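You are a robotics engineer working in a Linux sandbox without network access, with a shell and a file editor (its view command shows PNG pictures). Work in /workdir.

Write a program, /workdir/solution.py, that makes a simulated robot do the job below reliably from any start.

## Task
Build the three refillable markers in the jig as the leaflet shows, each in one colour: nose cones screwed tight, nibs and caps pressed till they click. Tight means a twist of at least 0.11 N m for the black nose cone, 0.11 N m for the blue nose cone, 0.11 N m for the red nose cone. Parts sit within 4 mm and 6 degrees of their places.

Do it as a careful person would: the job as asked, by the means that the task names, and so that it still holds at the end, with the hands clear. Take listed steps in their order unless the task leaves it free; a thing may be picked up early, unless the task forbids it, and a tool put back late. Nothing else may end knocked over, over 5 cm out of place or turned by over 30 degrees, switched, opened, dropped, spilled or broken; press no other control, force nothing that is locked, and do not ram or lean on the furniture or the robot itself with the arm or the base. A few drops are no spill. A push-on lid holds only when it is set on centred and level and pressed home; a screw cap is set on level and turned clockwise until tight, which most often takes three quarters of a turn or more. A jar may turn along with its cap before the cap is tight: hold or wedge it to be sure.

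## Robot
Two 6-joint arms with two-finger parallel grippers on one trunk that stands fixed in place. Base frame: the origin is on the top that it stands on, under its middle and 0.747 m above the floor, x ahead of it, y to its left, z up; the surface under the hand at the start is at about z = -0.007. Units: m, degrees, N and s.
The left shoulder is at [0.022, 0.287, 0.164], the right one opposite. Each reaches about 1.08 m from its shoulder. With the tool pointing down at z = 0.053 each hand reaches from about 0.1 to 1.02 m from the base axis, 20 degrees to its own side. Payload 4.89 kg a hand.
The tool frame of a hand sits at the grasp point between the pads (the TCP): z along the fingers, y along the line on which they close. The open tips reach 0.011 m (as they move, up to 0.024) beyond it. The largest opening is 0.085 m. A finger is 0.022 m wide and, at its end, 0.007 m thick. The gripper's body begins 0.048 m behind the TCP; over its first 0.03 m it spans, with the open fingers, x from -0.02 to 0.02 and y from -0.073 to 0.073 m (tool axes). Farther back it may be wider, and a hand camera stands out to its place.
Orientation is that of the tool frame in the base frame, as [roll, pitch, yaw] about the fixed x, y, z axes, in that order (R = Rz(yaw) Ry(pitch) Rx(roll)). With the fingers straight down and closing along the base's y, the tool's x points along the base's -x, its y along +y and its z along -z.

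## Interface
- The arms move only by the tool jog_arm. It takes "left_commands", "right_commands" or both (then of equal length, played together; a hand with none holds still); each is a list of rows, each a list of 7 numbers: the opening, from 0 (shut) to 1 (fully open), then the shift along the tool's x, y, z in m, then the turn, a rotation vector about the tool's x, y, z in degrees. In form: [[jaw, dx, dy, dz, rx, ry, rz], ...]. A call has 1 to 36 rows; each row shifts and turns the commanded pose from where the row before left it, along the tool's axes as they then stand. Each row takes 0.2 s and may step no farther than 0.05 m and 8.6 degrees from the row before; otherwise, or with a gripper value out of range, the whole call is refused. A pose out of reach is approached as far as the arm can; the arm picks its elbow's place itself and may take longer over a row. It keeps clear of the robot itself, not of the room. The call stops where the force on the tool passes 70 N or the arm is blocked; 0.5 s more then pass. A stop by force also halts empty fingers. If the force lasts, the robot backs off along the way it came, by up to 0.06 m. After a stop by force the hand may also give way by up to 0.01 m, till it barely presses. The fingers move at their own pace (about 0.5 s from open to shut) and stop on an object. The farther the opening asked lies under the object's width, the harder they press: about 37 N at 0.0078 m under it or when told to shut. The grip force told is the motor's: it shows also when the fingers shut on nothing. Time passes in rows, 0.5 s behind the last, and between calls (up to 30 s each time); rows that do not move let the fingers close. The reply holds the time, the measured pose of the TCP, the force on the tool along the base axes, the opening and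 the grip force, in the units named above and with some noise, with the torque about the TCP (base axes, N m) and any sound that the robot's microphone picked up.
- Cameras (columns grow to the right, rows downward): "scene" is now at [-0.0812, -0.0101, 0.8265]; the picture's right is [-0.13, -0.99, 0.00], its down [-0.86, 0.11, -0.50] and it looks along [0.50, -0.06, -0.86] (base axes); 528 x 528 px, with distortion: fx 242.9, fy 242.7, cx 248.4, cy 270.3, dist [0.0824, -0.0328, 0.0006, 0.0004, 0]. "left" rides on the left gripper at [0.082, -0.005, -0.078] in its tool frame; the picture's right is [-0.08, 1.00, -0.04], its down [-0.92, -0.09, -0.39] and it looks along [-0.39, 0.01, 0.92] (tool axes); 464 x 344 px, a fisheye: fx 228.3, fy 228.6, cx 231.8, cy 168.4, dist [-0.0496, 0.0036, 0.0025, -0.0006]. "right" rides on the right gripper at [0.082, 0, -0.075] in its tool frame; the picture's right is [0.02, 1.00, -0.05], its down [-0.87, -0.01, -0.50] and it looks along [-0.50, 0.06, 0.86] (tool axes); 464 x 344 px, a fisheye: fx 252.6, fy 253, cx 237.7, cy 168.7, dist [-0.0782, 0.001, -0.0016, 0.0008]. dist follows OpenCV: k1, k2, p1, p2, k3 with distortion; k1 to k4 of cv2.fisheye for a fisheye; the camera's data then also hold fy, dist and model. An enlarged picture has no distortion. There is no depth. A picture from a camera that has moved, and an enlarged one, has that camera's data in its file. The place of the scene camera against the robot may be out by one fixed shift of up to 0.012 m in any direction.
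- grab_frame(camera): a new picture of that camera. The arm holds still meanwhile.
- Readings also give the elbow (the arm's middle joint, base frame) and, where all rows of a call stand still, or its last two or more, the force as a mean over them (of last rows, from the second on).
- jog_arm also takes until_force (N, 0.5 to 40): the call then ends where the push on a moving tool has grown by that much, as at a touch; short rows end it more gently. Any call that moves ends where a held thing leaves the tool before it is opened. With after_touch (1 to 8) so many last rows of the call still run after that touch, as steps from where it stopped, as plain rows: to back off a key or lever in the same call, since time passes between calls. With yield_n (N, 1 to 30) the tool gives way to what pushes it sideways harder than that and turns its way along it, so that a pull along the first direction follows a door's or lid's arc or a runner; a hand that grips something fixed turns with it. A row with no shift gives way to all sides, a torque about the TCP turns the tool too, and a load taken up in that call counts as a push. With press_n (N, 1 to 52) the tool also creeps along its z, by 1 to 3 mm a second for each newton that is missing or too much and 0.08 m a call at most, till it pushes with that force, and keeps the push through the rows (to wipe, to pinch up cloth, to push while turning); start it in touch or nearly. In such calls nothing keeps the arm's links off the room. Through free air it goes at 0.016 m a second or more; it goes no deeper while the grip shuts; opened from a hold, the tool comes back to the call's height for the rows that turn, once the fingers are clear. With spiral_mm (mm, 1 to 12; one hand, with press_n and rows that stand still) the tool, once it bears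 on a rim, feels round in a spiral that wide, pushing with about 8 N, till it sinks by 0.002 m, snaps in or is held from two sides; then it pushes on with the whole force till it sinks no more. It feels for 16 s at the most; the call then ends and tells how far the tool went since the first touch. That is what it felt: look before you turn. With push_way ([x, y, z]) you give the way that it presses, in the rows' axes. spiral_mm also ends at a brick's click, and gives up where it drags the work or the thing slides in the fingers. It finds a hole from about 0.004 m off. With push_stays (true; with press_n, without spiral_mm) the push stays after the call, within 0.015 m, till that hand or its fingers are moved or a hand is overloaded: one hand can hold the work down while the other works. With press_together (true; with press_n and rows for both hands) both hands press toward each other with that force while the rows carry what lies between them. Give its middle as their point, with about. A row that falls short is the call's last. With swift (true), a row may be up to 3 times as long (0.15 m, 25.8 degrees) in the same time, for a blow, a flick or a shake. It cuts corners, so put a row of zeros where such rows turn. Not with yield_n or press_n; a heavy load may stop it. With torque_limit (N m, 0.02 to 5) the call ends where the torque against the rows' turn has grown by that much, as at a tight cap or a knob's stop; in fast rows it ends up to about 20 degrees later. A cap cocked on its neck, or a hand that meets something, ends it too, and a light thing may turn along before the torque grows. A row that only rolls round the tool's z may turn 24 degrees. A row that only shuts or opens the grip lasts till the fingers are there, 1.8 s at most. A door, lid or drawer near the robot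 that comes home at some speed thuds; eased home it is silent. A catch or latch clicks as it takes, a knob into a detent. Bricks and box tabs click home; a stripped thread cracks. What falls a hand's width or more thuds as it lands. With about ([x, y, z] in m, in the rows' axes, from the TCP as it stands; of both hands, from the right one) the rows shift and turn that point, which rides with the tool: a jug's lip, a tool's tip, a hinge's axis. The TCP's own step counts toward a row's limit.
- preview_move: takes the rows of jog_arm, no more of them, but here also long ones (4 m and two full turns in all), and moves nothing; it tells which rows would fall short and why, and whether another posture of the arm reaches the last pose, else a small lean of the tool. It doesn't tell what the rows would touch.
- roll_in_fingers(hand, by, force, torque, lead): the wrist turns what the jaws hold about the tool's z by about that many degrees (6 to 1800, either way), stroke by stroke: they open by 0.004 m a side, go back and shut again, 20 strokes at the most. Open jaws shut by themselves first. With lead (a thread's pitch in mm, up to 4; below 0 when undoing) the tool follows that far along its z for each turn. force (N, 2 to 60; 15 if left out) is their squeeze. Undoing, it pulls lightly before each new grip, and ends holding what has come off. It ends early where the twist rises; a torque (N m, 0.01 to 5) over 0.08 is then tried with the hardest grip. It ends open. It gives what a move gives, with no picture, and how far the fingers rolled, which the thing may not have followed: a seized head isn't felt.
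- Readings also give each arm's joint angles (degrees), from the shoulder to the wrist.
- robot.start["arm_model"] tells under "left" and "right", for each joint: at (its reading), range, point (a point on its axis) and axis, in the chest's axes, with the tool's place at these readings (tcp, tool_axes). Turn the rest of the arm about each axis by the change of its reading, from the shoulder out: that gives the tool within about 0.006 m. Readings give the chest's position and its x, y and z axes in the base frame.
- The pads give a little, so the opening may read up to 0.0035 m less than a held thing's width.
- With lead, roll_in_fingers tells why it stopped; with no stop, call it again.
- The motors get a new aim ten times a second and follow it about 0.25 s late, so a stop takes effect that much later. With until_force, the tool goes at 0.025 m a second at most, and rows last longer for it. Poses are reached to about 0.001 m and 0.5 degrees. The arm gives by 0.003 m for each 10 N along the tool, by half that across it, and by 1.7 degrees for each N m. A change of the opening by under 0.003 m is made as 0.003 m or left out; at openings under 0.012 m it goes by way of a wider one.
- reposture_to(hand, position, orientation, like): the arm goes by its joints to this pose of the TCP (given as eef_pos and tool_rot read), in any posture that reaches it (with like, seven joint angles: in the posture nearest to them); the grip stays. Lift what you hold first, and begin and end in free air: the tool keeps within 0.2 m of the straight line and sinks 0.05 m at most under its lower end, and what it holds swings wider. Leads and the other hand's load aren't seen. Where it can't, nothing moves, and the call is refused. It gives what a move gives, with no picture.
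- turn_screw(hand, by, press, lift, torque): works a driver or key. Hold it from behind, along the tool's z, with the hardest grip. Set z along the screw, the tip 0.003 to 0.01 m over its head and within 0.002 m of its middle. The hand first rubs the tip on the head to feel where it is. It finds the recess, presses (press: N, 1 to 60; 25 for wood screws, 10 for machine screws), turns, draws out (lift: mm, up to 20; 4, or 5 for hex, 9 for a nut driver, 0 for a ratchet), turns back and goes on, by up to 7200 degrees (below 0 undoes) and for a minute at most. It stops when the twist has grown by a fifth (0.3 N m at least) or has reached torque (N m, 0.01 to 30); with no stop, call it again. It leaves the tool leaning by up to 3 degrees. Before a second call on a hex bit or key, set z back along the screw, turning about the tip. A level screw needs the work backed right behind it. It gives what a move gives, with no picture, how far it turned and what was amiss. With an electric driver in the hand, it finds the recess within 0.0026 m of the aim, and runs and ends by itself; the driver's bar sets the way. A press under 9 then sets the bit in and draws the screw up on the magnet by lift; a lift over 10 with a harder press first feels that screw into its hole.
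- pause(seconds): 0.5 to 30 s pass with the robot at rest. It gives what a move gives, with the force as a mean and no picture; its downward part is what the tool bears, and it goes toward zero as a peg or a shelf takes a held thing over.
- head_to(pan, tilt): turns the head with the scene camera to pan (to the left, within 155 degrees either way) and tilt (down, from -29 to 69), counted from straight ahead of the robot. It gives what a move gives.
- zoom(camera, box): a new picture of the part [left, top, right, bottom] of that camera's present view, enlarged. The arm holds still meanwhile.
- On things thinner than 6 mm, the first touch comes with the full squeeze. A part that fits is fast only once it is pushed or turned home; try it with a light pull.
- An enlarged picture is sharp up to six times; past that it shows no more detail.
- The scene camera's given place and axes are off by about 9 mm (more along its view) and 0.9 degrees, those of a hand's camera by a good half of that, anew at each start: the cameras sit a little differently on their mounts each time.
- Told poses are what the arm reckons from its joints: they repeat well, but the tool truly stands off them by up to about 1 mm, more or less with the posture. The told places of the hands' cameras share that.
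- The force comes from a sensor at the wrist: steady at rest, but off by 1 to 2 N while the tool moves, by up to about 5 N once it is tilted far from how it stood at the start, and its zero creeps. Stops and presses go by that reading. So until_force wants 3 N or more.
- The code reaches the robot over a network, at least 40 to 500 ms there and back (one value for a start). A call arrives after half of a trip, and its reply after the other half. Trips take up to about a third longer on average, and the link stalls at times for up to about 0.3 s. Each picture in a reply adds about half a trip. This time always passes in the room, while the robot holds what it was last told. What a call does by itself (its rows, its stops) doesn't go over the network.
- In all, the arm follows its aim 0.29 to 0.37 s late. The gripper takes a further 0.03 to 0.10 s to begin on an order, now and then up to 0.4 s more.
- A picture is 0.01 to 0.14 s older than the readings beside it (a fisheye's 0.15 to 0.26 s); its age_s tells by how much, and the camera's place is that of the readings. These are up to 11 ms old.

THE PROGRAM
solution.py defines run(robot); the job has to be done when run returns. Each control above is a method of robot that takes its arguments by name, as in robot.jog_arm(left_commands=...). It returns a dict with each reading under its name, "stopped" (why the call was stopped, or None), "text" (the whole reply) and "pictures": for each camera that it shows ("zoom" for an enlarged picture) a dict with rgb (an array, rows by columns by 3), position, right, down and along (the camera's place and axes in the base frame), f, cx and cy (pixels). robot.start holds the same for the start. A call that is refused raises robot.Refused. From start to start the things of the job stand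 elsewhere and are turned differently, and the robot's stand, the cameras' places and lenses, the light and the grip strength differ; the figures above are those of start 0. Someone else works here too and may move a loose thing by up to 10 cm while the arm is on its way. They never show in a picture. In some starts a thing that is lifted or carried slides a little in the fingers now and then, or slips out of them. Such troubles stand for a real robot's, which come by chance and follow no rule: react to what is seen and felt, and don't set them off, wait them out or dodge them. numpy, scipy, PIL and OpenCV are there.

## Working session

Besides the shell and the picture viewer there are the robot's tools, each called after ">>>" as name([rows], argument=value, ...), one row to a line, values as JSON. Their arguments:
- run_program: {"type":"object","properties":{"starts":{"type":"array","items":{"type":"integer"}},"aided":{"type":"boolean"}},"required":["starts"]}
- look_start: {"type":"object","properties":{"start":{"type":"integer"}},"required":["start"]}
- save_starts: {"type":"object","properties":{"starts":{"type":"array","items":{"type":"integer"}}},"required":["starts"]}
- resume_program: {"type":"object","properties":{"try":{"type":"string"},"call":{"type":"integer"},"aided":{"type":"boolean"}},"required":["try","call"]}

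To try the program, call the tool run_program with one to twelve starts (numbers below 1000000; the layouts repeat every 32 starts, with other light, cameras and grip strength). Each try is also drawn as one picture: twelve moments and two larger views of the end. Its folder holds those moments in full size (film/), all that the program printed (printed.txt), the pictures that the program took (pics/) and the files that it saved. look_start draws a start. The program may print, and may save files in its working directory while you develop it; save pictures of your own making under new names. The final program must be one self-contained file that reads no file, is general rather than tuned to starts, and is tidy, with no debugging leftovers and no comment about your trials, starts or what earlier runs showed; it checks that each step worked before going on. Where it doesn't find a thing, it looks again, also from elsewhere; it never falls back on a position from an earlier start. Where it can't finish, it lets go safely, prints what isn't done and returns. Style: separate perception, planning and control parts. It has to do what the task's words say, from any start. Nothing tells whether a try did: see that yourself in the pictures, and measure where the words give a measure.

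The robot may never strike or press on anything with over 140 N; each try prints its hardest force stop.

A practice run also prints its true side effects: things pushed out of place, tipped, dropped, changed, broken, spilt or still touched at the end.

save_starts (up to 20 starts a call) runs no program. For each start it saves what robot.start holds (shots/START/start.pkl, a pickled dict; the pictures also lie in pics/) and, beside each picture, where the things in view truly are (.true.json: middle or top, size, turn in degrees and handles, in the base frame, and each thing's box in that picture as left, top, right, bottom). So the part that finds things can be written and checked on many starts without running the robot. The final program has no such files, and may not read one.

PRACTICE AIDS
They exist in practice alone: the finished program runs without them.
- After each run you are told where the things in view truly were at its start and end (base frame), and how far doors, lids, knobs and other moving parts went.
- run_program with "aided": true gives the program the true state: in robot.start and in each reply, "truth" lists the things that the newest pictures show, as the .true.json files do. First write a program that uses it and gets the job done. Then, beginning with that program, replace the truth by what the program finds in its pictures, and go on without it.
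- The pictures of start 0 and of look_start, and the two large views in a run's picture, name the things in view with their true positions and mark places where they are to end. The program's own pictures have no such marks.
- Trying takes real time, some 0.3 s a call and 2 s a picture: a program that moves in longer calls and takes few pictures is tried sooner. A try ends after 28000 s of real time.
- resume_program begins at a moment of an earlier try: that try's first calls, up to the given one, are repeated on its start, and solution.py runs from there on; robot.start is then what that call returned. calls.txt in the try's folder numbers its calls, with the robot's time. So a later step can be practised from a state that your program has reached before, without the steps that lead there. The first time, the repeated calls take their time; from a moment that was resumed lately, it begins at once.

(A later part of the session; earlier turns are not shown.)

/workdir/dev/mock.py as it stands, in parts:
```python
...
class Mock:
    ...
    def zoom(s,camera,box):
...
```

>>> run_program(starts=[113,108,126,106,10,35])

```text
start 113: the program ran to its end; ended at 1760 s after 723 calls; force stops 0; side effects: none; picture: runs/046_start113/film.png
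truly, at the start (base frame, m): black barrel middle [0.286, 0.205, 0.027], turned -98.0 degrees; black ink cartridge middle [0.435, 0.183, 0.063], turned -168.0 degrees; blue barrel middle [0.295, 0.267, 0.027], turned -98.0 degrees; blue ink cartridge middle [0.453, 0.308, 0.063], turned -13.0 degrees; red barrel middle [0.304, 0.329, 0.027], turned 82.0 degrees; red ink cartridge middle [0.444, 0.245, 0.063], turned 168.0 degrees; black nose cone middle [0.28, 0.0, 0.021], turned 59.0 degrees; black felt nib middle [0.252, -0.225, 0.012], turned 32.0 degrees; black broad cap middle [0.344, -0.213, 0.02], turned 61.0 degrees; blue nose cone middle [0.419, -0.353, 0.021], turned 134.0 degrees; blue felt nib middle [0.414, -0.284, 0.012], turned -169.0 degrees; blue broad cap middle [0.206, -0.268, 0.02], turned 101.0 degrees; red nose cone middle [0.333, -0.423, 0.012], turned 65.0 degrees; red felt nib middle [0.171, -0.186, 0.012], turned 95.0 degrees; red broad cap middle [0.326, -0.338, 0.02], turned -177.0 degrees; refillable marker leaflet middle [0.648, 0.166, 0.131], turned -98.0 degrees
truly, at the end (base frame, m): black barrel middle [0.379, 0.085, 0.063], turned -117.0 degrees; black ink cartridge middle [0.379, 0.084, 0.072], turned 160.0 degrees; blue barrel middle [0.368, 0.008, 0.063], turned 115.0 degrees; blue ink cartridge middle [0.368, 0.008, 0.072], turned -65.0 degrees; red barrel middle [0.357, -0.069, 0.063], turned 123.0 degrees; red ink cartridge middle [0.357, -0.069, 0.072], turned 115.0 degrees; black nose cone middle [0.379, 0.085, 0.121], turned -52.0 degrees; black felt nib middle [0.379, 0.085, 0.144], turned -38.0 degrees; black broad cap middle [0.379, 0.085, 0.148], turned 8.0 degrees; blue nose cone middle [0.368, 0.008, 0.121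], turned -64.0 degrees; blue felt nib middle [0.368, 0.008, 0.144], turned -48.0 degrees; blue broad cap middle [0.368, 0.008, 0.148], turned -9.0 degrees; red nose cone middle [0.357, -0.069, 0.121], turned 119.0 degrees; red felt nib middle [0.357, -0.069, 0.144], turned -42.0 degrees; red broad cap middle [0.357, -0.069, 0.148], turned -16.0 degrees
All three markers are built.

start 108: the program ran to its end; ended at 1776 s after 773 calls; force stops 0; side effects: none; picture: runs/046_start108/film.png
truly, at the start (base frame, m): black barrel middle [0.261, 0.315, 0.018], turned 88.0 degrees; black ink cartridge middle [0.408, 0.369, 0.053], turned -117.0 degrees; blue barrel middle [0.258, 0.254, 0.018], turned 88.0 degrees; blue ink cartridge middle [0.403, 0.248, 0.053], turned 90.0 degrees; red barrel middle [0.263, 0.375, 0.018], turned 88.0 degrees; red ink cartridge middle [0.406, 0.308, 0.053], turned -156.0 degrees; black nose cone middle [0.467, -0.194, 0.013], turned 153.0 degrees; black felt nib middle [0.224, -0.208, 0.004], turned 91.0 degrees; black broad cap middle [0.479, 0.083, 0.012], turned 101.0 degrees; blue nose cone middle [0.273, 0.114, 0.013], turned 41.0 degrees; blue felt nib middle [0.459, -0.118, 0.004], turned 3.0 degrees; blue broad cap middle [0.435, -0.027, 0.012], turned 18.0 degrees; red nose cone middle [0.203, -0.31, 0.004], turned -25.0 degrees; red felt nib middle [0.399, -0.113, 0.004], turned 24.0 degrees; red broad cap middle [0.599, -0.112, 0.004], turned -18.0 degrees; refillable marker leaflet middle [0.618, 0.26, 0.123], turned -92.0 degrees
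truly, at the end (base frame, m): black barrel middle [0.359, 0.147, 0.053], turned -97.0 degrees; black ink cartridge middle [0.359, 0.147, 0.062], turned -168.0 degrees; blue barrel middle [0.355, 0.073, 0.053], turned 170.0 degrees; blue ink cartridge middle [0.356, 0.072, 0.062], turned 44.0 degrees; red barrel middle [0.352, -0.002, 0.053], turned 14.0 degrees; red ink cartridge middle [0.353, -0.002, 0.062], turned 150.0 degrees; black nose cone middle [0.359, 0.147, 0.11], turned -160.0 degrees; black broad cap middle [0.359, 0.147, 0.136], turned 116.0 degrees; blue nose cone middle [0.355, 0.073, 0.11], turned 128.0 degrees; blue felt nib middle [0.355, 0.073, 0.131], turned -148.0 degrees; blue broad cap middle [0.355, 0.073, 0.136], turned 36.0 degrees; red nose cone middle [0.352, -0.002, 0.11], turned -38.0 degrees; red felt nib middle [0.352, -0.002, 0.131], turned -154.0 degrees; red broad cap middle [0.352, -0.002, 0.136], turned 136.0 degrees
All three markers are built.

start 126: the program ran to its end; ended at 1640 s after 744 calls; force stops 0; side effects: none; picture: runs/046_start126/film.png
truly, at the start (base frame, m): black barrel middle [0.17, 0.146, 0.027], turned 96.0 degrees; black ink cartridge middle [0.314, 0.224, 0.064], turned -31.0 degrees; blue barrel middle [0.164, 0.209, 0.027], turned 96.0 degrees; blue ink cartridge middle [0.308, 0.287, 0.064], turned -110.0 degrees; red barrel middle [0.158, 0.272, 0.027], turned -85.0 degrees; red ink cartridge middle [0.32, 0.161, 0.064], turned 77.0 degrees; black nose cone middle [0.187, -0.398, 0.022], turned -16.0 degrees; black felt nib middle [0.259, -0.328, 0.012], turned 24.0 degrees; black broad cap middle [0.217, -0.163, 0.021], turned 101.0 degrees; blue nose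 cone middle [0.236, -0.247, 0.022], turned -129.0 degrees; blue felt nib middle [0.138, -0.215, 0.012], turned -4.0 degrees; blue broad cap middle [0.416, -0.057, 0.021], turned 11.0 degrees; red nose cone middle [0.35, -0.182, 0.022], turned 135.0 degrees; red felt nib middle [0.323, -0.346, 0.012], turned 9.0 degrees; red broad cap middle [0.474, -0.375, 0.018], turned 23.0 degrees; refillable marker leaflet middle [0.529, 0.197, 0.131], turned -84.0 degrees
truly, at the end (base frame, m): black barrel middle [0.289, 0.051, 0.064], turned -113.0 degrees; black ink cartridge middle [0.29, 0.05, 0.073], turned -75.0 degrees; blue barrel middle [0.297, -0.027, 0.064], turned 136.0 degrees; blue ink cartridge middle [0.297, -0.028, 0.073], turned -174.0 degrees; red barrel middle [0.304, -0.105, 0.064], turned 122.0 degrees; red ink cartridge middle [0.304, -0.105, 0.073], turned 25.0 degrees; black nose cone middle [0.289, 0.051, 0.122], turned 53.0 degrees; black broad cap middle [0.289, 0.051, 0.149], turned -16.0 degrees; blue nose cone middle [0.297, -0.027, 0.122], turned 26.0 degrees; blue broad cap middle [0.297, -0.027, 0.149], turned 45.0 degrees; red nose cone middle [0.304, -0.105, 0.122], turned -3.0 degrees; red broad cap middle [0.304, -0.105, 0.149], turned -165.0 degrees
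red nib: no free way for the right arm
All three markers are built.

start 106: the program ran to its end; ended at 1818 s after 830 calls; force stops 0; side effects: none; picture: runs/046_start106/film.png
truly, at the start (base frame, m): black barrel middle [0.272, 0.104, 0.024], turned 84.0 degrees; black ink cartridge middle [0.436, 0.217, 0.061], turned 49.0 degrees; blue barrel middle [0.284, 0.232, 0.024], turned -96.0 degrees; blue ink cartridge middle [0.424, 0.089, 0.061], turned 137.0 degrees; red barrel middle [0.278, 0.168, 0.024], turned -96.0 degrees; red ink cartridge middle [0.43, 0.153, 0.061], turned -133.0 degrees; black nose cone middle [0.262, -0.166, 0.019], turned 115.0 degrees; black felt nib middle [0.177, -0.45, 0.009], turned 3.0 degrees; black broad cap middle [0.269, -0.284, 0.018], turned 1.0 degrees; blue nose cone middle [0.462, -0.104, 0.019], turned 162.0 degrees; blue felt nib middle [0.464, -0.416, 0.009], turned -7.0 degrees; blue broad cap middle [0.323, -0.444, 0.018], turned -178.0 degrees; red nose cone middle [0.41, -0.365, 0.019], turned 28.0 degrees; red felt nib middle [0.432, -0.164, 0.009], turned 5.0 degrees; red broad cap middle [0.167, -0.314, 0.018], turned 87.0 degrees; refillable marker leaflet middle [0.635, 0.081, 0.128], turned -96.0 degrees
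truly, at the end (base frame, m): black barrel middle [0.37, -0.013, 0.061], turned -111.0 degrees; black ink cartridge middle [0.37, -0.014, 0.07], turned 3.0 degrees; blue barrel middle [0.363, -0.092, 0.061], turned 111.0 degrees; blue ink cartridge middle [0.363, -0.093, 0.07], turned 94.0 degrees; red barrel middle [0.356, -0.171, 0.061], turned 128.0 degrees; red ink cartridge middle [0.356, -0.171, 0.07], turned 178.0 degrees; black nose cone middle [0.37, -0.013, 0.12], turned -85.0 degrees; black felt nib middle [0.37, -0.013, 0.143], turned -54.0 degrees; black broad cap middle [0.37, -0.013, 0.148], turned 84.0 degrees; blue nose cone middle [0.363, -0.092, 0.12], turned 51.0 degrees; blue felt nib middle [0.363, -0.092, 0.143], turned -97.0 degrees; blue broad cap middle [0.363, -0.092, 0.148], turned -41.0 degrees; red nose cone middle [0.356, -0.171, 0.12], turned 166.0 degrees; red felt nib middle [0.356, -0.171, 0.143], turned 0.0 degrees; red broad cap middle [0.356, -0.171, 0.148], turned 21.0 degrees
blue cone: the blue cone is no longer where it was
black nib: the black nib is no longer where it was
black nib: the right hand did not get to its place
All three markers are built.

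start 10: the program ran to its end; ended at 1699 s after 778 calls; force stops 0; side effects: none; picture: runs/046_start10/film.png
truly, at the start (base frame, m): black barrel middle [0.272, 0.104, 0.024], turned 84.0 degrees; black ink cartridge middle [0.436, 0.217, 0.061], turned 49.0 degrees; blue barrel middle [0.284, 0.232, 0.024], turned -96.0 degrees; blue ink cartridge middle [0.424, 0.089, 0.061], turned 137.0 degrees; red barrel middle [0.278, 0.168, 0.024], turned -96.0 degrees; red ink cartridge middle [0.43, 0.153, 0.061], turned -133.0 degrees; black nose cone middle [0.262, -0.166, 0.019], turned 115.0 degrees; black felt nib middle [0.177, -0.45, 0.009], turned 3.0 degrees; black broad cap middle [0.269, -0.285, 0.018], turned 1.0 degrees; blue nose cone middle [0.462, -0.104, 0.019], turned 162.0 degrees; blue felt nib middle [0.464, -0.416, 0.009], turned -7.0 degrees; blue broad cap middle [0.323, -0.444, 0.018], turned -178.0 degrees; red nose cone middle [0.41, -0.365, 0.019], turned 28.0 degrees; red felt nib middle [0.432, -0.164, 0.009], turned 5.0 degrees; red broad cap middle [0.167, -0.314, 0.018], turned 87.0 degrees; refillable marker leaflet middle [0.635, 0.081, 0.128], turned -96.0 degrees
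truly, at the end (base frame, m): black barrel middle [0.372, -0.014, 0.061], turned -118.0 degrees; black ink cartridge middle [0.372, -0.014, 0.07], turned -3.0 degrees; blue barrel middle [0.364, -0.093, 0.061], turned 115.0 degrees; blue ink cartridge middle [0.364, -0.094, 0.07], turned 102.0 degrees; red barrel middle [0.356, -0.171, 0.061], turned 126.0 degrees; red ink cartridge middle [0.356, -0.172, 0.07], turned -176.0 degrees; black nose cone middle [0.372, -0.014, 0.12], turned -112.0 degrees; black felt nib middle [0.372, -0.014, 0.143], turned 95.0 degrees; black broad cap middle [0.372, -0.014, 0.148], turned 67.0 degrees; blue nose cone middle [0.364, -0.093, 0.12], turned 131.0 degrees; blue felt nib middle [0.364, -0.093, 0.143], turned -19.0 degrees; blue broad cap middle [0.364, -0.093, 0.148], turned -30.0 degrees; red nose cone middle [0.356, -0.171, 0.12], turned 154.0 degrees; red felt nib middle [0.356, -0.171, 0.143], turned -14.0 degrees; red broad cap middle [0.356, -0.171, 0.148], turned 23.0 degrees
black nib: the black nib is no longer where it was
black nib: the fingers met something on their way down
black cap: the black cap is no longer where it was
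All three markers are built.

start 35: the program ran to its end; ended at 1665 s after 769 calls; force stops 0; side effects: none; picture: runs/046_start35/film.png
truly, at the start (base frame, m): black barrel middle [0.263, 0.299, 0.025], turned -92.0 degrees; black ink cartridge middle [0.413, 0.231, 0.062], turned 53.0 degrees; blue barrel middle [0.259, 0.171, 0.025], turned 88.0 degrees; blue ink cartridge middle [0.412, 0.167, 0.062], turned 95.0 degrees; red barrel middle [0.261, 0.235, 0.025], turned -92.0 degrees; red ink cartridge middle [0.415, 0.295, 0.062], turned 163.0 degrees; black nose cone middle [0.271, -0.106, 0.02], turned 76.0 degrees; black felt nib middle [0.192, -0.216, 0.01], turned 84.0 degrees; black broad cap middle [0.435, 0.132, 0.019], turned -173.0 degrees; blue nose cone middle [0.201, -0.322, 0.02], turned 38.0 degrees; blue felt nib middle [0.477, -0.078, 0.01], turned -175.0 degrees; blue broad cap middle [0.471, -0.225, 0.019], turned 153.0 degrees; red nose cone middle [0.271, -0.328, 0.02], turned 109.0 degrees; red felt nib middle [0.229, -0.209, 0.01], turned -175.0 degrees; red broad cap middle [0.269, -0.033, 0.019], turned 45.0 degrees; refillable marker leaflet middle [0.623, 0.175, 0.129], turned -92.0 degrees
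truly, at the end (base frame, m): black barrel middle [0.366, 0.061, 0.062], turned -111.0 degrees; black ink cartridge middle [0.367, 0.061, 0.071], turned -86.0 degrees; blue barrel middle [0.363, -0.018, 0.062], turned 177.0 degrees; blue ink cartridge middle [0.363, -0.018, 0.071], turned 74.0 degrees; red barrel middle [0.362, -0.096, 0.062], turned 114.0 degrees; red ink cartridge middle [0.362, -0.097, 0.071], turned 102.0 degrees; black nose cone middle [0.366, 0.061, 0.121], turned 20.0 degrees; black felt nib middle [0.366, 0.061, 0.144], turned -160.0 degrees; black broad cap middle [0.366, 0.061, 0.149], turned 105.0 degrees; blue nose cone middle [0.363, -0.018, 0.121], turned -18.0 degrees; blue felt nib middle [0.363, -0.018, 0.144], turned -172.0 degrees; blue broad cap middle [0.363, -0.018, 0.149], turned 9.0 degrees; red nose cone middle [0.362, -0.096, 0.121], turned 77.0 degrees; red felt nib middle [0.362, -0.096, 0.144], turned -28.0 degrees; red broad cap middle [0.362, -0.096, 0.149], turned -73.0 degrees
black cartridge: it did not go home
black cartridge: stopped in row 4 (left hand): the held thing left the tool; the commanded pose is now the measured one
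black nib: the fingers cannot get at it
All three markers are built.
```

```bash
cd /workdir && export OMP_NUM_THREADS=1 && cat > /tmp/mz.py <<'E'
import glob,cv2,numpy as np,sys
run,a,b=sys.argv[1],int(sys.argv[2]),int(sys.argv[3]); S=int(sys.argv[4]) if len(sys.argv)>4 else 180; C=1440//S
fs=sorted(glob.glob(f'/workdir/runs/{run}/pics/*zoom.png'),key=lambda f:int(f.split('/')[-1].split('_')[0]))
T=[]
for f in fs:
    n=int(f.split('/')[-1].split('_')[0])
    if a<=n<=b:
        im=cv2.imread(f); im=cv2.resize(np.clip(im*(120/im.mean()),0,255).astype('uint8'),(S,S),interpolation=cv2.INTER_AREA)
        cv2.putText(im,str(n),(3,14),0,.5,(0,255,255),1); T.append(im)
while len(T)%C: T.append(T[0]*0)
cv2.imwrite('/tmp/v.png',np.vstack([np.hstack(T[i:i+C]) for i in range(0,len(T),C)]))
E
python3 /tmp/mz.py 046_start35 190 310 180
```

```text
(no output)
```

View /tmp/v.png

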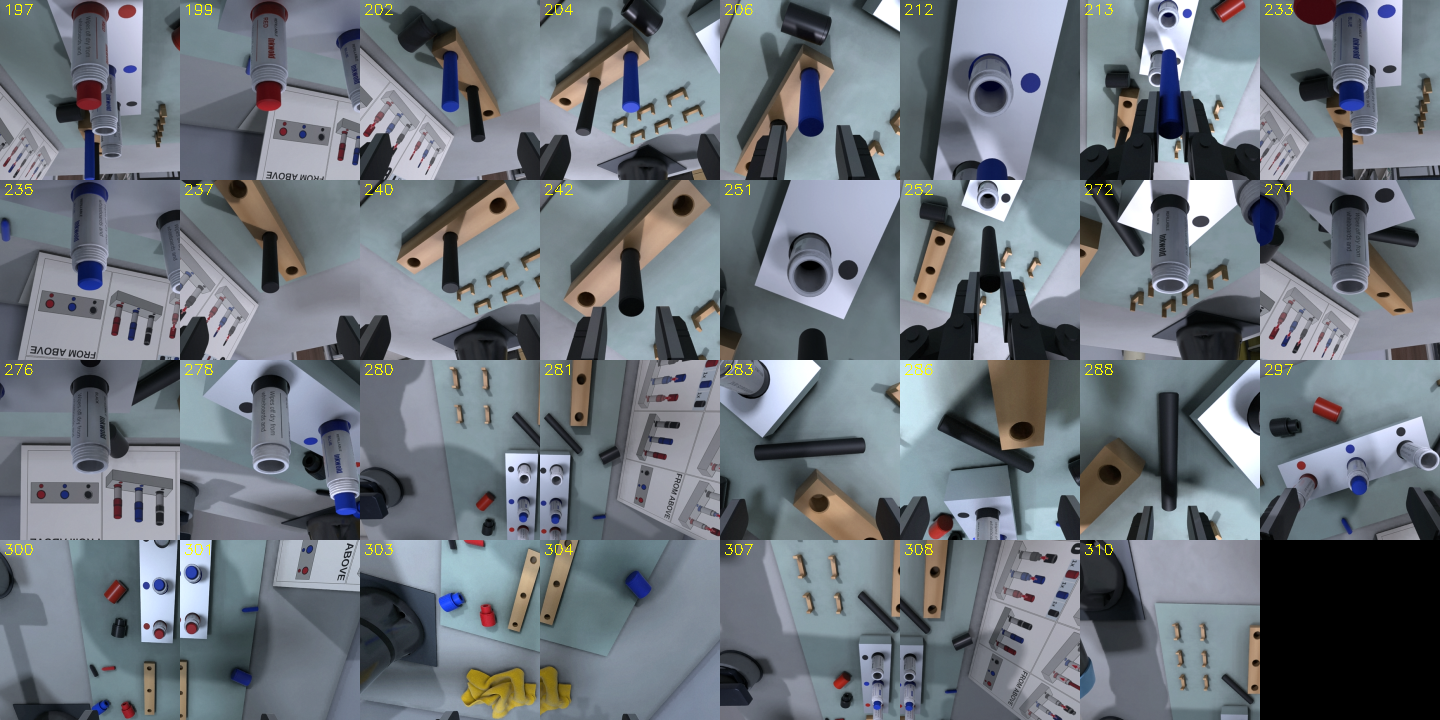

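>>> run_program(starts=[160,161,162,163,164,165,166,167,168,169,170,171])

```text
start 160: the program ran to its end; ended at 1597 s after 731 calls; force stops 0; side effects: none; picture: runs/047_start160/film.png
truly, at the start (base frame, m): black barrel middle [0.204, 0.18, 0.021], turned 101.0 degrees; black ink cartridge middle [0.361, 0.148, 0.057], turned -127.0 degrees; blue barrel middle [0.192, 0.24, 0.021], turned 101.0 degrees; blue ink cartridge middle [0.349, 0.209, 0.057], turned 94.0 degrees; red barrel middle [0.216, 0.119, 0.021], turned 101.0 degrees; red ink cartridge middle [0.337, 0.269, 0.057], turned -143.0 degrees; black nose cone middle [0.238, -0.262, 0.016], turned -108.0 degrees; black felt nib middle [0.431, 0.001, 0.006], turned 74.0 degrees; black broad cap middle [0.467, -0.322, 0.015], turned 8.0 degrees; blue nose cone middle [0.317, -0.244, 0.016], turned 50.0 degrees; blue felt nib middle [0.368, -0.418, -0.002], turned 21.0 degrees; blue broad cap middle [0.33, -0.308, 0.015], turned -4.0 degrees; red nose cone middle [0.414, -0.236, 0.016], turned -148.0 degrees; red felt nib middle [0.568, -0.339, -0.002], turned -17.0 degrees; red broad cap middle [0.508, -0.166, 0.015], turned 46.0 degrees; refillable marker leaflet middle [0.552, 0.256, 0.126], turned -80.0 degrees
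truly, at the end (base frame, m): black barrel middle [0.342, 0.036, 0.057], turned -122.0 degrees; black ink cartridge middle [0.342, 0.036, 0.066], turned -164.0 degrees; blue barrel middle [0.356, -0.038, 0.057], turned 142.0 degrees; blue ink cartridge middle [0.357, -0.039, 0.065], turned 47.0 degrees; red barrel middle [0.371, -0.113, 0.057], turned 39.0 degrees; red ink cartridge middle [0.371, -0.114, 0.065], turned 155.0 degrees; black nose cone middle [0.342, 0.036, 0.114], turned -112.0 degrees; black felt nib middle [0.342, 0.036, 0.136], turned 58.0 degrees; black broad cap middle [0.342, 0.036, 0.141], turned -173.0 degrees; blue nose cone middle [0.356, -0.038, 0.114], turned 45.0 degrees; blue felt nib middle [0.356, -0.038, 0.136], turned 15.0 degrees; blue broad cap middle [0.356, -0.038, 0.141], turned 179.0 degrees; red nose cone middle [0.371, -0.113, 0.114], turned -145.0 degrees; red felt nib middle [0.371, -0.113, 0.136], turned -173.0 degrees; red broad cap middle [0.371, -0.113, 0.141], turned -66.0 degrees
All three markers are built.

start 161: the program ran to its end; ended at 1780 s after 761 calls; force stops 0; side effects: none; picture: runs/047_start161/film.png
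truly, at the start (base frame, m): black barrel middle [0.261, 0.273, 0.019], turned 94.0 degrees; black ink cartridge middle [0.404, 0.345, 0.054], turned -145.0 degrees; blue barrel middle [0.257, 0.335, 0.019], turned -86.0 degrees; blue ink cartridge middle [0.412, 0.221, 0.054], turned -109.0 degrees; red barrel middle [0.265, 0.211, 0.019], turned -86.0 degrees; red ink cartridge middle [0.408, 0.283, 0.054], turned 118.0 degrees; black nose cone middle [0.498, -0.31, 0.013], turned -109.0 degrees; black felt nib middle [0.278, -0.34, -0.004], turned 167.0 degrees; black broad cap middle [0.405, -0.11, 0.013], turned 123.0 degrees; blue nose cone middle [0.287, 0.107, 0.013], turned -173.0 degrees; blue felt nib middle [0.425, 0.121, 0.004], turned -69.0 degrees; blue broad cap middle [0.438, -0.334, 0.004], turned 99.0 degrees; red nose cone middle [0.47, -0.036, 0.013], turned 2.0 degrees; red felt nib middle [0.503, -0.249, 0.004], turned 44.0 degrees; red broad cap middle [0.334, -0.266, 0.013], turned 72.0 degrees; refillable marker leaflet middle [0.616, 0.269, 0.123], turned -86.0 degrees
truly, at the end (base frame, m): black barrel middle [0.378, 0.114, 0.054], turned 75.0 degrees; black ink cartridge middle [0.378, 0.114, 0.063], turned 149.0 degrees; blue barrel middle [0.383, 0.039, 0.054], turned 130.0 degrees; blue ink cartridge middle [0.383, 0.038, 0.063], turned -157.0 degrees; red barrel middle [0.388, -0.037, 0.054], turned 119.0 degrees; red ink cartridge middle [0.388, -0.038, 0.063], turned 58.0 degrees; black nose cone middle [0.378, 0.114, 0.112], turned 149.0 degrees; black broad cap middle [0.378, 0.114, 0.138], turned -146.0 degrees; blue nose cone middle [0.383, 0.039, 0.112], turned -138.0 degrees; blue felt nib middle [0.383, 0.039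, 0.134], turned -23.0 degrees; blue broad cap middle [0.383, 0.039, 0.138], turned 0.0 degrees; red nose cone middle [0.388, -0.037, 0.112], turned -33.0 degrees; red felt nib middle [0.388, -0.037, 0.134], turned -21.0 degrees; red broad cap middle [0.388, -0.037, 0.138], turned -71.0 degrees
All three markers are built.

start 162: the program ran to its end; ended at 1919 s after 811 calls; force stops 0; side effects: none; picture: runs/047_start162/film.png
truly, at the start (base frame, m): black barrel middle [0.273, 0.23, 0.025], turned 93.0 degrees; black ink cartridge middle [0.42, 0.302, 0.062], turned 171.0 degrees; blue barrel middle [0.269, 0.293, 0.025], turned 93.0 degrees; blue ink cartridge middle [0.424, 0.239, 0.062], turned -75.0 degrees; red barrel middle [0.265, 0.357, 0.025], turned 93.0 degrees; red ink cartridge middle [0.416, 0.366, 0.062], turned 58.0 degrees; black nose cone middle [0.236, -0.164, 0.02], turned 100.0 degrees; black felt nib middle [0.373, -0.285, 0.01], turned 54.0 degrees; black broad cap middle [0.502, 0.097, 0.019], turned 33.0 degrees; blue nose cone middle [0.552, -0.062, 0.01], turned -39.0 degrees; blue felt nib middle [0.459, -0.028, 0.01], turned -23.0 degrees; blue broad cap middle [0.414, -0.095, 0.019], turned 19.0 degrees; red nose cone middle [0.47, 0.031, 0.02], turned -148.0 degrees; red felt nib middle [0.327, 0.011, 0.01], turned -47.0 degrees; red broad cap middle [0.232, -0.299, 0.019], turned 109.0 degrees; refillable marker leaflet middle [0.635, 0.252, 0.129], turned -86.0 degrees
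truly, at the end (base frame, m): black barrel middle [0.389, 0.13, 0.062], turned -91.0 degrees; black ink cartridge middle [0.389, 0.13, 0.07], turned 127.0 degrees; blue barrel middle [0.393, 0.053, 0.062], turned 108.0 degrees; blue ink cartridge middle [0.394, 0.052, 0.07], turned -112.0 degrees; red barrel middle [0.398, -0.025, 0.062], turned -16.0 degrees; red ink cartridge middle [0.399, -0.026, 0.07], turned -10.0 degrees; black nose cone middle [0.389, 0.13, 0.12], turned -146.0 degrees; black felt nib middle [0.389, 0.13, 0.143], turned -14.0 degrees; black broad cap middle [0.389, 0.13, 0.147], turned 4.0 degrees; blue nose cone middle [0.393, 0.053, 0.12], turned 134.0 degrees; blue felt nib middle [0.393, 0.053, 0.143], turned 38.0 degrees; blue broad cap middle [0.393, 0.053, 0.147], turned 2.0 degrees; red nose cone middle [0.398, -0.025, 0.12], turned 120.0 degrees; red felt nib middle [0.398, -0.025, 0.143], turned -15.0 degrees; red broad cap middle [0.398, -0.025, 0.147], turned -76.0 degrees
All three markers are built.

start 163: the program ran to its end; ended at 1505 s after 682 calls; force stops 0; side effects: none; picture: runs/047_start163/film.png
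truly, at the start (base frame, m): black barrel middle [0.263, 0.299, 0.025], turned -92.0 degrees; black ink cartridge middle [0.414, 0.231, 0.062], turned 53.0 degrees; blue barrel middle [0.259, 0.171, 0.025], turned 88.0 degrees; blue ink cartridge middle [0.412, 0.167, 0.062], turned 95.0 degrees; red barrel middle [0.261, 0.235, 0.025], turned -92.0 degrees; red ink cartridge middle [0.415, 0.295, 0.062], turned 163.0 degrees; black nose cone middle [0.271, -0.106, 0.02], turned 75.0 degrees; black felt nib middle [0.192, -0.216, 0.01], turned 84.0 degrees; black broad cap middle [0.435, 0.132, 0.019], turned -173.0 degrees; blue nose cone middle [0.201, -0.322, 0.02], turned 38.0 degrees; blue felt nib middle [0.477, -0.078, 0.01], turned -175.0 degrees; blue broad cap middle [0.471, -0.225, 0.019], turned 153.0 degrees; red nose cone middle [0.271, -0.328, 0.02], turned 109.0 degrees; red felt nib middle [0.229, -0.21, 0.01], turned -175.0 degrees; red broad cap middle [0.269, -0.033, 0.019], turned 45.0 degrees; refillable marker leaflet middle [0.623, 0.174, 0.129], turned -92.0 degrees
truly, at the end (base frame, m): black barrel middle [0.366, 0.06, 0.062], turned -117.0 degrees; black ink cartridge middle [0.366, 0.06, 0.071], turned 14.0 degrees; blue barrel middle [0.364, -0.018, 0.062], turned 166.0 degrees; blue ink cartridge middle [0.364, -0.019, 0.071], turned 54.0 degrees; red barrel middle [0.362, -0.098, 0.062], turned 112.0 degrees; red ink cartridge middle [0.362, -0.098, 0.071], turned 99.0 degrees; black nose cone middle [0.366, 0.06, 0.121], turned 59.0 degrees; black broad cap middle [0.366, 0.06, 0.149], turned -5.0 degrees; blue nose cone middle [0.364, -0.018, 0.121], turned -32.0 degrees; blue felt nib middle [0.364, -0.018, 0.144],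 turned -150.0 degrees; blue broad cap middle [0.364, -0.018, 0.149], turned 35.0 degrees; red nose cone middle [0.362, -0.098, 0.121], turned 65.0 degrees; red felt nib middle [0.362, -0.098, 0.144], turned 3.0 degrees; red broad cap middle [0.362, -0.098, 0.149], turned -44.0 degrees
All three markers are built.

start 164: the program ran to its end; ended at 1663 s after 777 calls; force stops 0; side effects: none; picture: runs/047_start164/film.png
truly, at the start (base frame, m): black barrel middle [0.192, 0.204, 0.02], turned 101.0 degrees; black ink cartridge middle [0.322, 0.291, 0.054], turned -96.0 degrees; blue barrel middle [0.181, 0.264, 0.02], turned -79.0 degrees; blue ink cartridge middle [0.333, 0.232, 0.054], turned -26.0 degrees; red barrel middle [0.204, 0.145, 0.02], turned -79.0 degrees; red ink cartridge middle [0.345, 0.172, 0.054], turned -127.0 degrees; black nose cone middle [0.421, -0.341, 0.014], turned 20.0 degrees; black felt nib middle [0.428, 0.089, 0.005], turned 20.0 degrees; black broad cap middle [0.428, -0.271, 0.014], turned 93.0 degrees; blue nose cone middle [0.295, -0.306, 0.014], turned -37.0 degrees; blue felt nib middle [0.27, -0.105, 0.005], turned 7.0 degrees; blue broad cap middle [0.261, -0.036, 0.014], turned -99.0 degrees; red nose cone middle [0.235, -0.329, 0.014], turned 136.0 degrees; red felt nib middle [0.263, -0.264, 0.005], turned -166.0 degrees; red broad cap middle [0.467, -0.096, 0.014], turned 96.0 degrees; refillable marker leaflet middle [0.534, 0.266, 0.125], turned -81.0 degrees
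truly, at the end (base frame, m): black barrel middle [0.326, 0.066, 0.054], turned -88.0 degrees; black ink cartridge middle [0.326, 0.065, 0.063], turned -159.0 degrees; blue barrel middle [0.34, -0.007, 0.054], turned 116.0 degrees; blue ink cartridge middle [0.34, -0.007, 0.063], turned -75.0 degrees; red barrel middle [0.354, -0.08, 0.054], turned 129.0 degrees; red ink cartridge middle [0.355, -0.08, 0.063], turned -170.0 degrees; black nose cone middle [0.326, 0.066, 0.11], turned -55.0 degrees; black felt nib middle [0.326, 0.066, 0.132], turned -129.0 degrees; black broad cap middle [0.326, 0.066, 0.136], turned 39.0 degrees; blue nose cone middle [0.34, -0.007, 0.11], turned -78.0 degrees; blue felt nib middle [0.34, -0.007, 0.132], turned -23.0 degrees; blue broad cap middle [0.34, -0.007, 0.136], turned 14.0 degrees; red nose cone middle [0.354, -0.08, 0.11], turned 136.0 degrees; red felt nib middle [0.354, -0.08, 0.132], turned -15.0 degrees; red broad cap middle [0.354, -0.08, 0.136], turned -33.0 degrees
All three markers are built.

start 165: the program ran to its end; ended at 1470 s after 689 calls; force stops 0; side effects: none; picture: runs/047_start165/film.png
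truly, at the start (base frame, m): black barrel middle [0.252, 0.224, 0.019], turned 90.0 degrees; black ink cartridge middle [0.401, 0.223, 0.055], turned 76.0 degrees; blue barrel middle [0.252, 0.286, 0.019], turned -90.0 degrees; blue ink cartridge middle [0.401, 0.285, 0.055], turned 113.0 degrees; red barrel middle [0.251, 0.161, 0.019], turned -90.0 degrees; red ink cartridge middle [0.4, 0.16, 0.055], turned -121.0 degrees; black nose cone middle [0.22, -0.376, 0.013], turned 155.0 degrees; black felt nib middle [0.22, 0.105, 0.004], turned -111.0 degrees; black broad cap middle [0.438, -0.09, 0.013], turned 153.0 degrees; blue nose cone middle [0.281, -0.07, 0.013], turned -34.0 degrees; blue felt nib middle [0.437, -0.324, 0.004], turned -176.0 degrees; blue broad cap middle [0.269, -0.314, 0.013], turned -178.0 degrees; red nose cone middle [0.19, -0.215, 0.013], turned -175.0 degrees; red felt nib middle [0.408, -0.151, 0.004], turned 82.0 degrees; red broad cap middle [0.586, -0.253, 0.004], turned -3.0 degrees; refillable marker leaflet middle [0.608, 0.187, 0.123], turned -88.0 degrees
truly, at the end (base frame, m): black barrel middle [0.358, 0.055, 0.055], turned 61.0 degrees; black ink cartridge middle [0.358, 0.056, 0.064], turned 43.0 degrees; blue barrel middle [0.358, -0.022, 0.055], turned 137.0 degrees; blue ink cartridge middle [0.358, -0.022, 0.064], turned 65.0 degrees; red barrel middle [0.357, -0.098, 0.055], turned 110.0 degrees; red ink cartridge middle [0.358, -0.099, 0.064], turned -161.0 degrees; black nose cone middle [0.358, 0.055, 0.113], turned -137.0 degrees; black felt nib middle [0.358, 0.055, 0.135], turned -40.0 degrees; black broad cap middle [0.358, 0.055, 0.139], turned 48.0 degrees; blue nose cone middle [0.358, -0.022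, 0.113], turned 127.0 degrees; blue felt nib middle [0.358, -0.022, 0.135], turned -30.0 degrees; blue broad cap middle [0.358, -0.022, 0.139], turned -25.0 degrees; red nose cone middle [0.357, -0.098, 0.113], turned 169.0 degrees; red felt nib middle [0.357, -0.098, 0.135], turned 5.0 degrees; red broad cap middle [0.357, -0.098, 0.139], turned 39.0 degrees
All three markers are built.

start 166: the program ran to its end; ended at 1775 s after 729 calls; force stops 0; side effects: none; picture: runs/047_start166/film.png
truly, at the start (base frame, m): black barrel middle [0.146, 0.217, 0.021], turned 104.0 degrees; black ink cartridge middle [0.312, 0.19, 0.059], turned 23.0 degrees; blue barrel middle [0.162, 0.154, 0.021], turned 104.0 degrees; blue ink cartridge middle [0.297, 0.253, 0.059], turned 73.0 degrees; red barrel middle [0.131, 0.28, 0.021], turned 103.0 degrees; red ink cartridge middle [0.282, 0.316, 0.059], turned 108.0 degrees; black nose cone middle [0.388, -0.353, 0.016], turned -166.0 degrees; black felt nib middle [0.337, 0.139, 0.006], turned 173.0 degrees; black broad cap middle [0.477, -0.206, 0.015], turned 117.0 degrees; blue nose cone middle [0.388, 0.007, 0.016], turned -176.0 degrees; blue felt nib middle [0.485, -0.268, 0.006], turned 70.0 degrees; blue broad cap middle [0.296, -0.158, 0.015], turned 174.0 degrees; red nose cone middle [0.421, -0.107, 0.016], turned -24.0 degrees; red felt nib middle [0.388, -0.163, 0.006], turned 159.0 degrees; red broad cap middle [0.244, -0.298, 0.015], turned -97.0 degrees; refillable marker leaflet middle [0.518, 0.223, 0.125], turned -75.0 degrees
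truly, at the end (base frame, m): black barrel middle [0.296, 0.074, 0.059], turned -114.0 degrees; black ink cartridge middle [0.297, 0.073, 0.068], turned -13.0 degrees; blue barrel middle [0.315, -0.004, 0.059], turned 146.0 degrees; blue ink cartridge middle [0.315, -0.004, 0.068], turned 27.0 degrees; red barrel middle [0.334, -0.082, 0.059], turned 168.0 degrees; red ink cartridge middle [0.333, -0.082, 0.068], turned 30.0 degrees; black nose cone middle [0.296, 0.074, 0.119], turned 141.0 degrees; black felt nib middle [0.296, 0.074, 0.142], turned 85.0 degrees; black broad cap middle [0.296, 0.074, 0.147], turned 68.0 degrees; blue nose cone middle [0.315, -0.004, 0.119], turned -69.0 degrees; blue felt nib middle [0.315, -0.004, 0.142], turned 2.0 degrees; blue broad cap middle [0.315, -0.004, 0.147], turned 11.0 degrees; red nose cone middle [0.334, -0.082, 0.119], turned 82.0 degrees; red felt nib middle [0.334, -0.082, 0.142], turned -3.0 degrees; red broad cap middle [0.334, -0.082, 0.147], turned 22.0 degrees
All three markers are built.

start 167: the program ran to its end; ended at 1528 s after 735 calls; force stops 0; side effects: none; picture: runs/047_start167/film.png
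truly, at the start (base frame, m): black barrel middle [0.258, 0.289, 0.023], turned 86.0 degrees; black ink cartridge middle [0.408, 0.34, 0.058], turned -130.0 degrees; blue barrel middle [0.262, 0.35, 0.023], turned -94.0 degrees; blue ink cartridge middle [0.399, 0.218, 0.058], turned 18.0 degrees; red barrel middle [0.254, 0.228, 0.023], turned -94.0 degrees; red ink cartridge middle [0.403, 0.279, 0.058], turned 80.0 degrees; black nose cone middle [0.344, -0.374, 0.009], turned 54.0 degrees; black felt nib middle [0.478, -0.218, 0.0], turned 171.0 degrees; black broad cap middle [0.338, -0.258, 0.017], turned 117.0 degrees; blue nose cone middle [0.119, -0.212, 0.009], turned 160.0 degrees; blue felt nib middle [0.407, 0.097, 0.008], turned -4.0 degrees; blue broad cap middle [0.143, -0.154, 0.013], turned 160.0 degrees; red nose cone middle [0.426, -0.141, 0.018], turned 153.0 degrees; red felt nib middle [0.272, -0.235, 0.008], turned -25.0 degrees; red broad cap middle [0.411, 0.022, 0.017], turned 149.0 degrees; refillable marker leaflet middle [0.61, 0.232, 0.128], turned -93.0 degrees
truly, at the end (base frame, m): black barrel middle [0.351, 0.118, 0.058], turned 67.0 degrees; black ink cartridge middle [0.351, 0.117, 0.067], turned 174.0 degrees; blue barrel middle [0.346, 0.043, 0.058], turned 115.0 degrees; blue ink cartridge middle [0.347, 0.042, 0.067], turned -32.0 degrees; red barrel middle [0.341, -0.033, 0.058], turned 116.0 degrees; red ink cartridge middle [0.341, -0.033, 0.067], turned 15.0 degrees; black nose cone middle [0.351, 0.118, 0.115], turned -120.0 degrees; black felt nib middle [0.351, 0.118, 0.137], turned 125.0 degrees; black broad cap middle [0.351, 0.118, 0.141], turned 19.0 degrees; blue nose cone middle [0.346, 0.043, 0.115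], turned -171.0 degrees; blue felt nib middle [0.346, 0.043, 0.137], turned 37.0 degrees; blue broad cap middle [0.346, 0.043, 0.141], turned -8.0 degrees; red nose cone middle [0.341, -0.033, 0.115], turned 6.0 degrees; red felt nib middle [0.341, -0.033, 0.137], turned -35.0 degrees; red broad cap middle [0.341, -0.033, 0.141], turned 144.0 degrees
All three markers are built.

start 168: the program ran to its end; ended at 2723 s after 1190 calls; force stops 0; side effects: rm nose red on the floor; picture: runs/047_start168/film.png
truly, at the start (base frame, m): black barrel middle [0.278, 0.224, 0.022], turned 89.0 degrees; black ink cartridge middle [0.43, 0.158, 0.059], turned -114.0 degrees; blue barrel middle [0.277, 0.16, 0.022], turned -91.0 degrees; blue ink cartridge middle [0.429, 0.094, 0.059], turned 157.0 degrees; red barrel middle [0.276, 0.096, 0.022], turned -91.0 degrees; red ink cartridge middle [0.431, 0.223, 0.059], turned 126.0 degrees; black nose cone middle [0.454, -0.265, 0.017], turned -52.0 degrees; black felt nib middle [0.315, -0.459, 0.007], turned 14.0 degrees; black broad cap middle [0.419, -0.387, 0.016], turned -32.0 degrees; blue nose cone middle [0.269, -0.458, 0.017], turned -146.0 degrees; blue felt nib middle [0.324, -0.321, 0.007], turned -3.0 degrees; blue broad cap middle [0.629, -0.28, 0.007], turned 15.0 degrees; red nose cone middle [0.206, -0.353, 0.017], turned 3.0 degrees; red felt nib middle [0.385, -0.358, 0.007], turned -10.0 degrees; red broad cap middle [0.257, -0.32, 0.016], turned 39.0 degrees; refillable marker leaflet middle [0.64, 0.104, 0.126], turned -91.0 degrees
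truly, at the end (base frame, m): black barrel middle [0.385, -0.014, 0.059], turned -103.0 degrees; black ink cartridge middle [0.384, -0.014, 0.068], turned -154.0 degrees; blue barrel middle [0.384, -0.092, 0.059], turned 120.0 degrees; blue ink cartridge middle [0.384, -0.093, 0.068], turned 120.0 degrees; red barrel middle [0.383, -0.172, 0.059], turned 134.0 degrees; red ink cartridge middle [0.383, -0.172, 0.068], turned 90.0 degrees; black nose cone middle [0.385, -0.014, 0.119], turned -12.0 degrees; black felt nib middle [0.385, -0.014, 0.141], turned 48.0 degrees; black broad cap middle [0.385, -0.014, 0.146], turned 54.0 degrees; blue nose cone middle [0.384, -0.092, 0.119], turned -3.0 degrees; blue felt nib middle [0.384, -0.092, 0.141], turned -37.0 degrees; blue broad cap middle [0.384, -0.092, 0.146], turned 76.0 degrees; red nose cone middle [-0.029, -0.145, -0.727], turned -109.0 degrees; red felt nib middle [0.385, -0.358, 0.007], turned -36.0 degrees; red broad cap middle [0.259, -0.322, 0.016], turned -51.0 degrees
red cone: the fingers did not get its neck
red cone: the red cone is nowhere to be seen
red cone: the red cone is nowhere to be seen
red cone: the red cone is nowhere to be seen
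red cone: the red cone is nowhere to be seen
red cone: the red cone is nowhere to be seen
red cone: the red cone is nowhere to be seen
red cone: the red cone is nowhere to be seen
red cone: the red cone is nowhere to be seen
Not done: red cone, red nib, red cap

start 169: the program ran to its end; ended at 1548 s after 738 calls; force stops 0; side effects: none; picture: runs/047_start169/film.png
truly, at the start (base frame, m): black barrel middle [0.205, 0.183, 0.021], turned 100.0 degrees; black ink cartridge middle [0.34, 0.272, 0.057], turned 179.0 degrees; blue barrel middle [0.193, 0.245, 0.021], turned 100.0 degrees; blue ink cartridge middle [0.351, 0.21, 0.057], turned 38.0 degrees; red barrel middle [0.182, 0.306, 0.021], turned 100.0 degrees; red ink cartridge middle [0.329, 0.333, 0.057], turned -178.0 degrees; black nose cone middle [0.391, -0.134, 0.015], turned -78.0 degrees; black felt nib middle [0.399, -0.009, 0.006], turned 77.0 degrees; black broad cap middle [0.276, -0.122, 0.015], turned 137.0 degrees; blue nose cone middle [0.233, 0.001, 0.015], turned 132.0 degrees; blue felt nib middle [0.191, -0.185, -0.003], turned -160.0 degrees; blue broad cap middle [0.459, -0.394, 0.006], turned 93.0 degrees; red nose cone middle [0.316, -0.12, 0.015], turned 137.0 degrees; red felt nib middle [0.515, -0.036, -0.003], turned 30.0 degrees; red broad cap middle [0.422, -0.249, 0.015], turned 122.0 degrees; refillable marker leaflet middle [0.558, 0.273, 0.125], turned -80.0 degrees
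truly, at the end (base frame, m): black barrel middle [0.33, 0.099, 0.057], turned -98.0 degrees; black ink cartridge middle [0.331, 0.098, 0.065], turned 131.0 degrees; blue barrel middle [0.344, 0.023, 0.057], turned 174.0 degrees; blue ink cartridge middle [0.344, 0.022, 0.065], turned -8.0 degrees; red barrel middle [0.357, -0.053, 0.057], turned 44.0 degrees; red ink cartridge middle [0.358, -0.053, 0.065], turned 115.0 degrees; black nose cone middle [0.33, 0.099, 0.114], turned 40.0 degrees; black felt nib middle [0.33, 0.099, 0.137], turned -3.0 degrees; black broad cap middle [0.33, 0.099, 0.141], turned 62.0 degrees; blue nose cone middle [0.344, 0.023, 0.114], turned 150.0 degrees; blue felt nib middle [0.344, 0.023, 0.137], turned -25.0 degrees; blue broad cap middle [0.344, 0.023, 0.141], turned 133.0 degrees; red nose cone middle [0.357, -0.053, 0.114], turned 157.0 degrees; red felt nib middle [0.357, -0.053, 0.137], turned -42.0 degrees; red broad cap middle [0.357, -0.053, 0.141], turned -78.0 degrees
black cone: the black cone is no longer where it was
All three markers are built.

start 170: the program ran to its end; ended at 1896 s after 845 calls; force stops 0; side effects: none; picture: runs/047_start170/film.png
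truly, at the start (base frame, m): black barrel middle [0.272, 0.104, 0.024], turned 84.0 degrees; black ink cartridge middle [0.436, 0.217, 0.061], turned 49.0 degrees; blue barrel middle [0.284, 0.232, 0.024], turned -96.0 degrees; blue ink cartridge middle [0.424, 0.089, 0.061], turned 137.0 degrees; red barrel middle [0.278, 0.168, 0.024], turned -96.0 degrees; red ink cartridge middle [0.43, 0.153, 0.061], turned -133.0 degrees; black nose cone middle [0.262, -0.166, 0.019], turned 115.0 degrees; black felt nib middle [0.177, -0.45, 0.009], turned 3.0 degrees; black broad cap middle [0.269, -0.284, 0.018], turned 1.0 degrees; blue nose cone middle [0.462, -0.104, 0.019], turned 162.0 degrees; blue felt nib middle [0.464, -0.416, 0.009], turned -7.0 degrees; blue broad cap middle [0.323, -0.444, 0.018], turned -178.0 degrees; red nose cone middle [0.41, -0.365, 0.019], turned 28.0 degrees; red felt nib middle [0.432, -0.164, 0.009], turned 5.0 degrees; refillable marker leaflet middle [0.635, 0.081, 0.128], turned -96.0 degrees; marker jig middle [0.357, -0.093, 0.025], turned -96.0 degrees
truly, at the end (base frame, m): black barrel middle [0.371, -0.014, 0.061], turned -118.0 degrees; black ink cartridge middle [0.371, -0.015, 0.07], turned 10.0 degrees; blue barrel middle [0.363, -0.093, 0.061], turned 104.0 degrees; blue ink cartridge middle [0.364, -0.094, 0.07], turned 89.0 degrees; red barrel middle [0.355, -0.172, 0.061], turned 113.0 degrees; red ink cartridge middle [0.356, -0.172, 0.07], turned 165.0 degrees; black nose cone middle [0.371, -0.014, 0.12], turned -143.0 degrees; black broad cap middle [0.371, -0.014, 0.148], turned 76.0 degrees; blue nose cone middle [0.363, -0.093, 0.12], turned -31.0 degrees; blue broad cap middle [0.363, -0.093, 0.148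], turned 19.0 degrees; red nose cone middle [0.355, -0.172, 0.12], turned 131.0 degrees; red felt nib middle [0.355, -0.172, 0.143], turned -13.0 degrees; red broad cap middle [0.355, -0.172, 0.148], turned 38.0 degrees
black nib: the black nib is no longer where it was
black nib: the black nib is no longer where it was
black nib: the fingers met something on their way down
black cap: the black cap is no longer where it was
All three markers are built.

start 171: the program ran to its end; ended at 1775 s after 734 calls; force stops 0; side effects: none; picture: runs/047_start171/film.png
truly, at the start (base frame, m): black barrel middle [0.253, 0.116, 0.019], turned -94.0 degrees; black ink cartridge middle [0.399, 0.106, 0.055], turned -84.0 degrees; blue barrel middle [0.257, 0.177, 0.019], turned -94.0 degrees; blue ink cartridge middle [0.407, 0.228, 0.055], turned -148.0 degrees; red barrel middle [0.261, 0.238, 0.019], turned 86.0 degrees; red ink cartridge middle [0.403, 0.167, 0.055], turned -103.0 degrees; black nose cone middle [0.253, -0.41, 0.014], turned 161.0 degrees; black felt nib middle [0.366, -0.342, 0.005], turned 122.0 degrees; black broad cap middle [0.455, -0.458, 0.005], turned 89.0 degrees; blue nose cone middle [0.272, -0.284, 0.014], turned 80.0 degrees; blue felt nib middle [0.393, -0.398, 0.005], turned 155.0 degrees; blue broad cap middle [0.366, -0.235, 0.013], turned 28.0 degrees; red nose cone middle [0.27, -0.18, 0.014], turned 76.0 degrees; red felt nib middle [0.262, -0.366, 0.005], turned -67.0 degrees; red broad cap middle [0.438, -0.158, 0.013], turned 154.0 degrees; refillable marker leaflet middle [0.606, 0.097, 0.124], turned -93.0 degrees
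truly, at the end (base frame, m): black barrel middle [0.352, 0.006, 0.055], turned -117.0 degrees; black ink cartridge middle [0.352, 0.006, 0.063], turned -115.0 degrees; blue barrel middle [0.347, -0.07, 0.055], turned 131.0 degrees; blue ink cartridge middle [0.347, -0.07, 0.063], turned 162.0 degrees; red barrel middle [0.342, -0.145, 0.055], turned 153.0 degrees; red ink cartridge middle [0.342, -0.146, 0.063], turned -153.0 degrees; black nose cone middle [0.352, 0.006, 0.112], turned -61.0 degrees; black felt nib middle [0.352, 0.006, 0.133], turned 60.0 degrees; black broad cap middle [0.352, 0.006, 0.138], turned 80.0 degrees; blue nose cone middle [0.347, -0.07, 0.112], turned -41.0 degrees; blue felt nib middle [0.347, -0.07, 0.133], turned -40.0 degrees; blue broad cap middle [0.347, -0.07, 0.138], turned 177.0 degrees; red nose cone middle [0.342, -0.145, 0.112], turned -86.0 degrees; red felt nib middle [0.342, -0.145, 0.133], turned 8.0 degrees; red broad cap middle [0.342, -0.145, 0.138], turned -76.0 degrees
All three markers are built.
```

```bash
cd /workdir && export OMP_NUM_THREADS=1 && python3 /tmp/mz.py 047_start168 262 312 240; awk '$1>=235 && $1<300' runs/047_start168/calls.txt | awk '{printf "%s:%s:%s ", $1,$2,substr($4,1,1)}'; echo; ls runs/047_start168/pics | grep png | sort -n | awk -F_ '$1>250 && $1<320 {printf "%s ", $0}'
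```

```text
235:490.1:j 236:491.3:j 237:492.4:j 238:494.9:j 239:495.1:z 240:498.4:j 241:498.6:z 242:506.7:j 243:508.1:j 244:512.1:j 245:512.3:z 246:519.5:j 247:519.6:z 248:524.9:j 249:525.1:z 250:526.4:j 251:527.5:j 252:528.7:j 253:531.9:j 254:533.2:j 255:534.8:j 256:539.9:j 257:540.0:z 258:540.3:z 259:542.3:j 260:543.4:j 261:547.1:j 262:548.5:j 263:549.8:j 264:551.6:j 265:559.7:j 266:562.2:j 267:563.4:j 268:566.1:j 269:567.5:j 270:568.8:j 271:570.2:j 272:575.1:j 273:575.2:z 274:583.8:j 275:584.0:z 276:598.6:j 277:598.8:z 278:600.1:j 279:601.2:j 280:602.4:j 281:605.5:j 282:606.7:j 283:607.8:j 284:609.0:j 285:610.4:j 286:611.9:j 287:617.2:j 288:618.3:j 289:622.8:j 290:624.2:j 291:625.7:j 292:627.6:j 293:627.7:z 294:634.2:j 295:634.4:z 296:641.3:j 297:641.5:z 298:642.7:j 299:643.9:j 
251_zoom.png 252_zoom.png 275_zoom.png 277_zoom.png 281_zoom.png 284_zoom.png 286_zoom.png 294_zoom.png 295_zoom.png 311_zoom.png 314_zoom.png 316_zoom.png 
```

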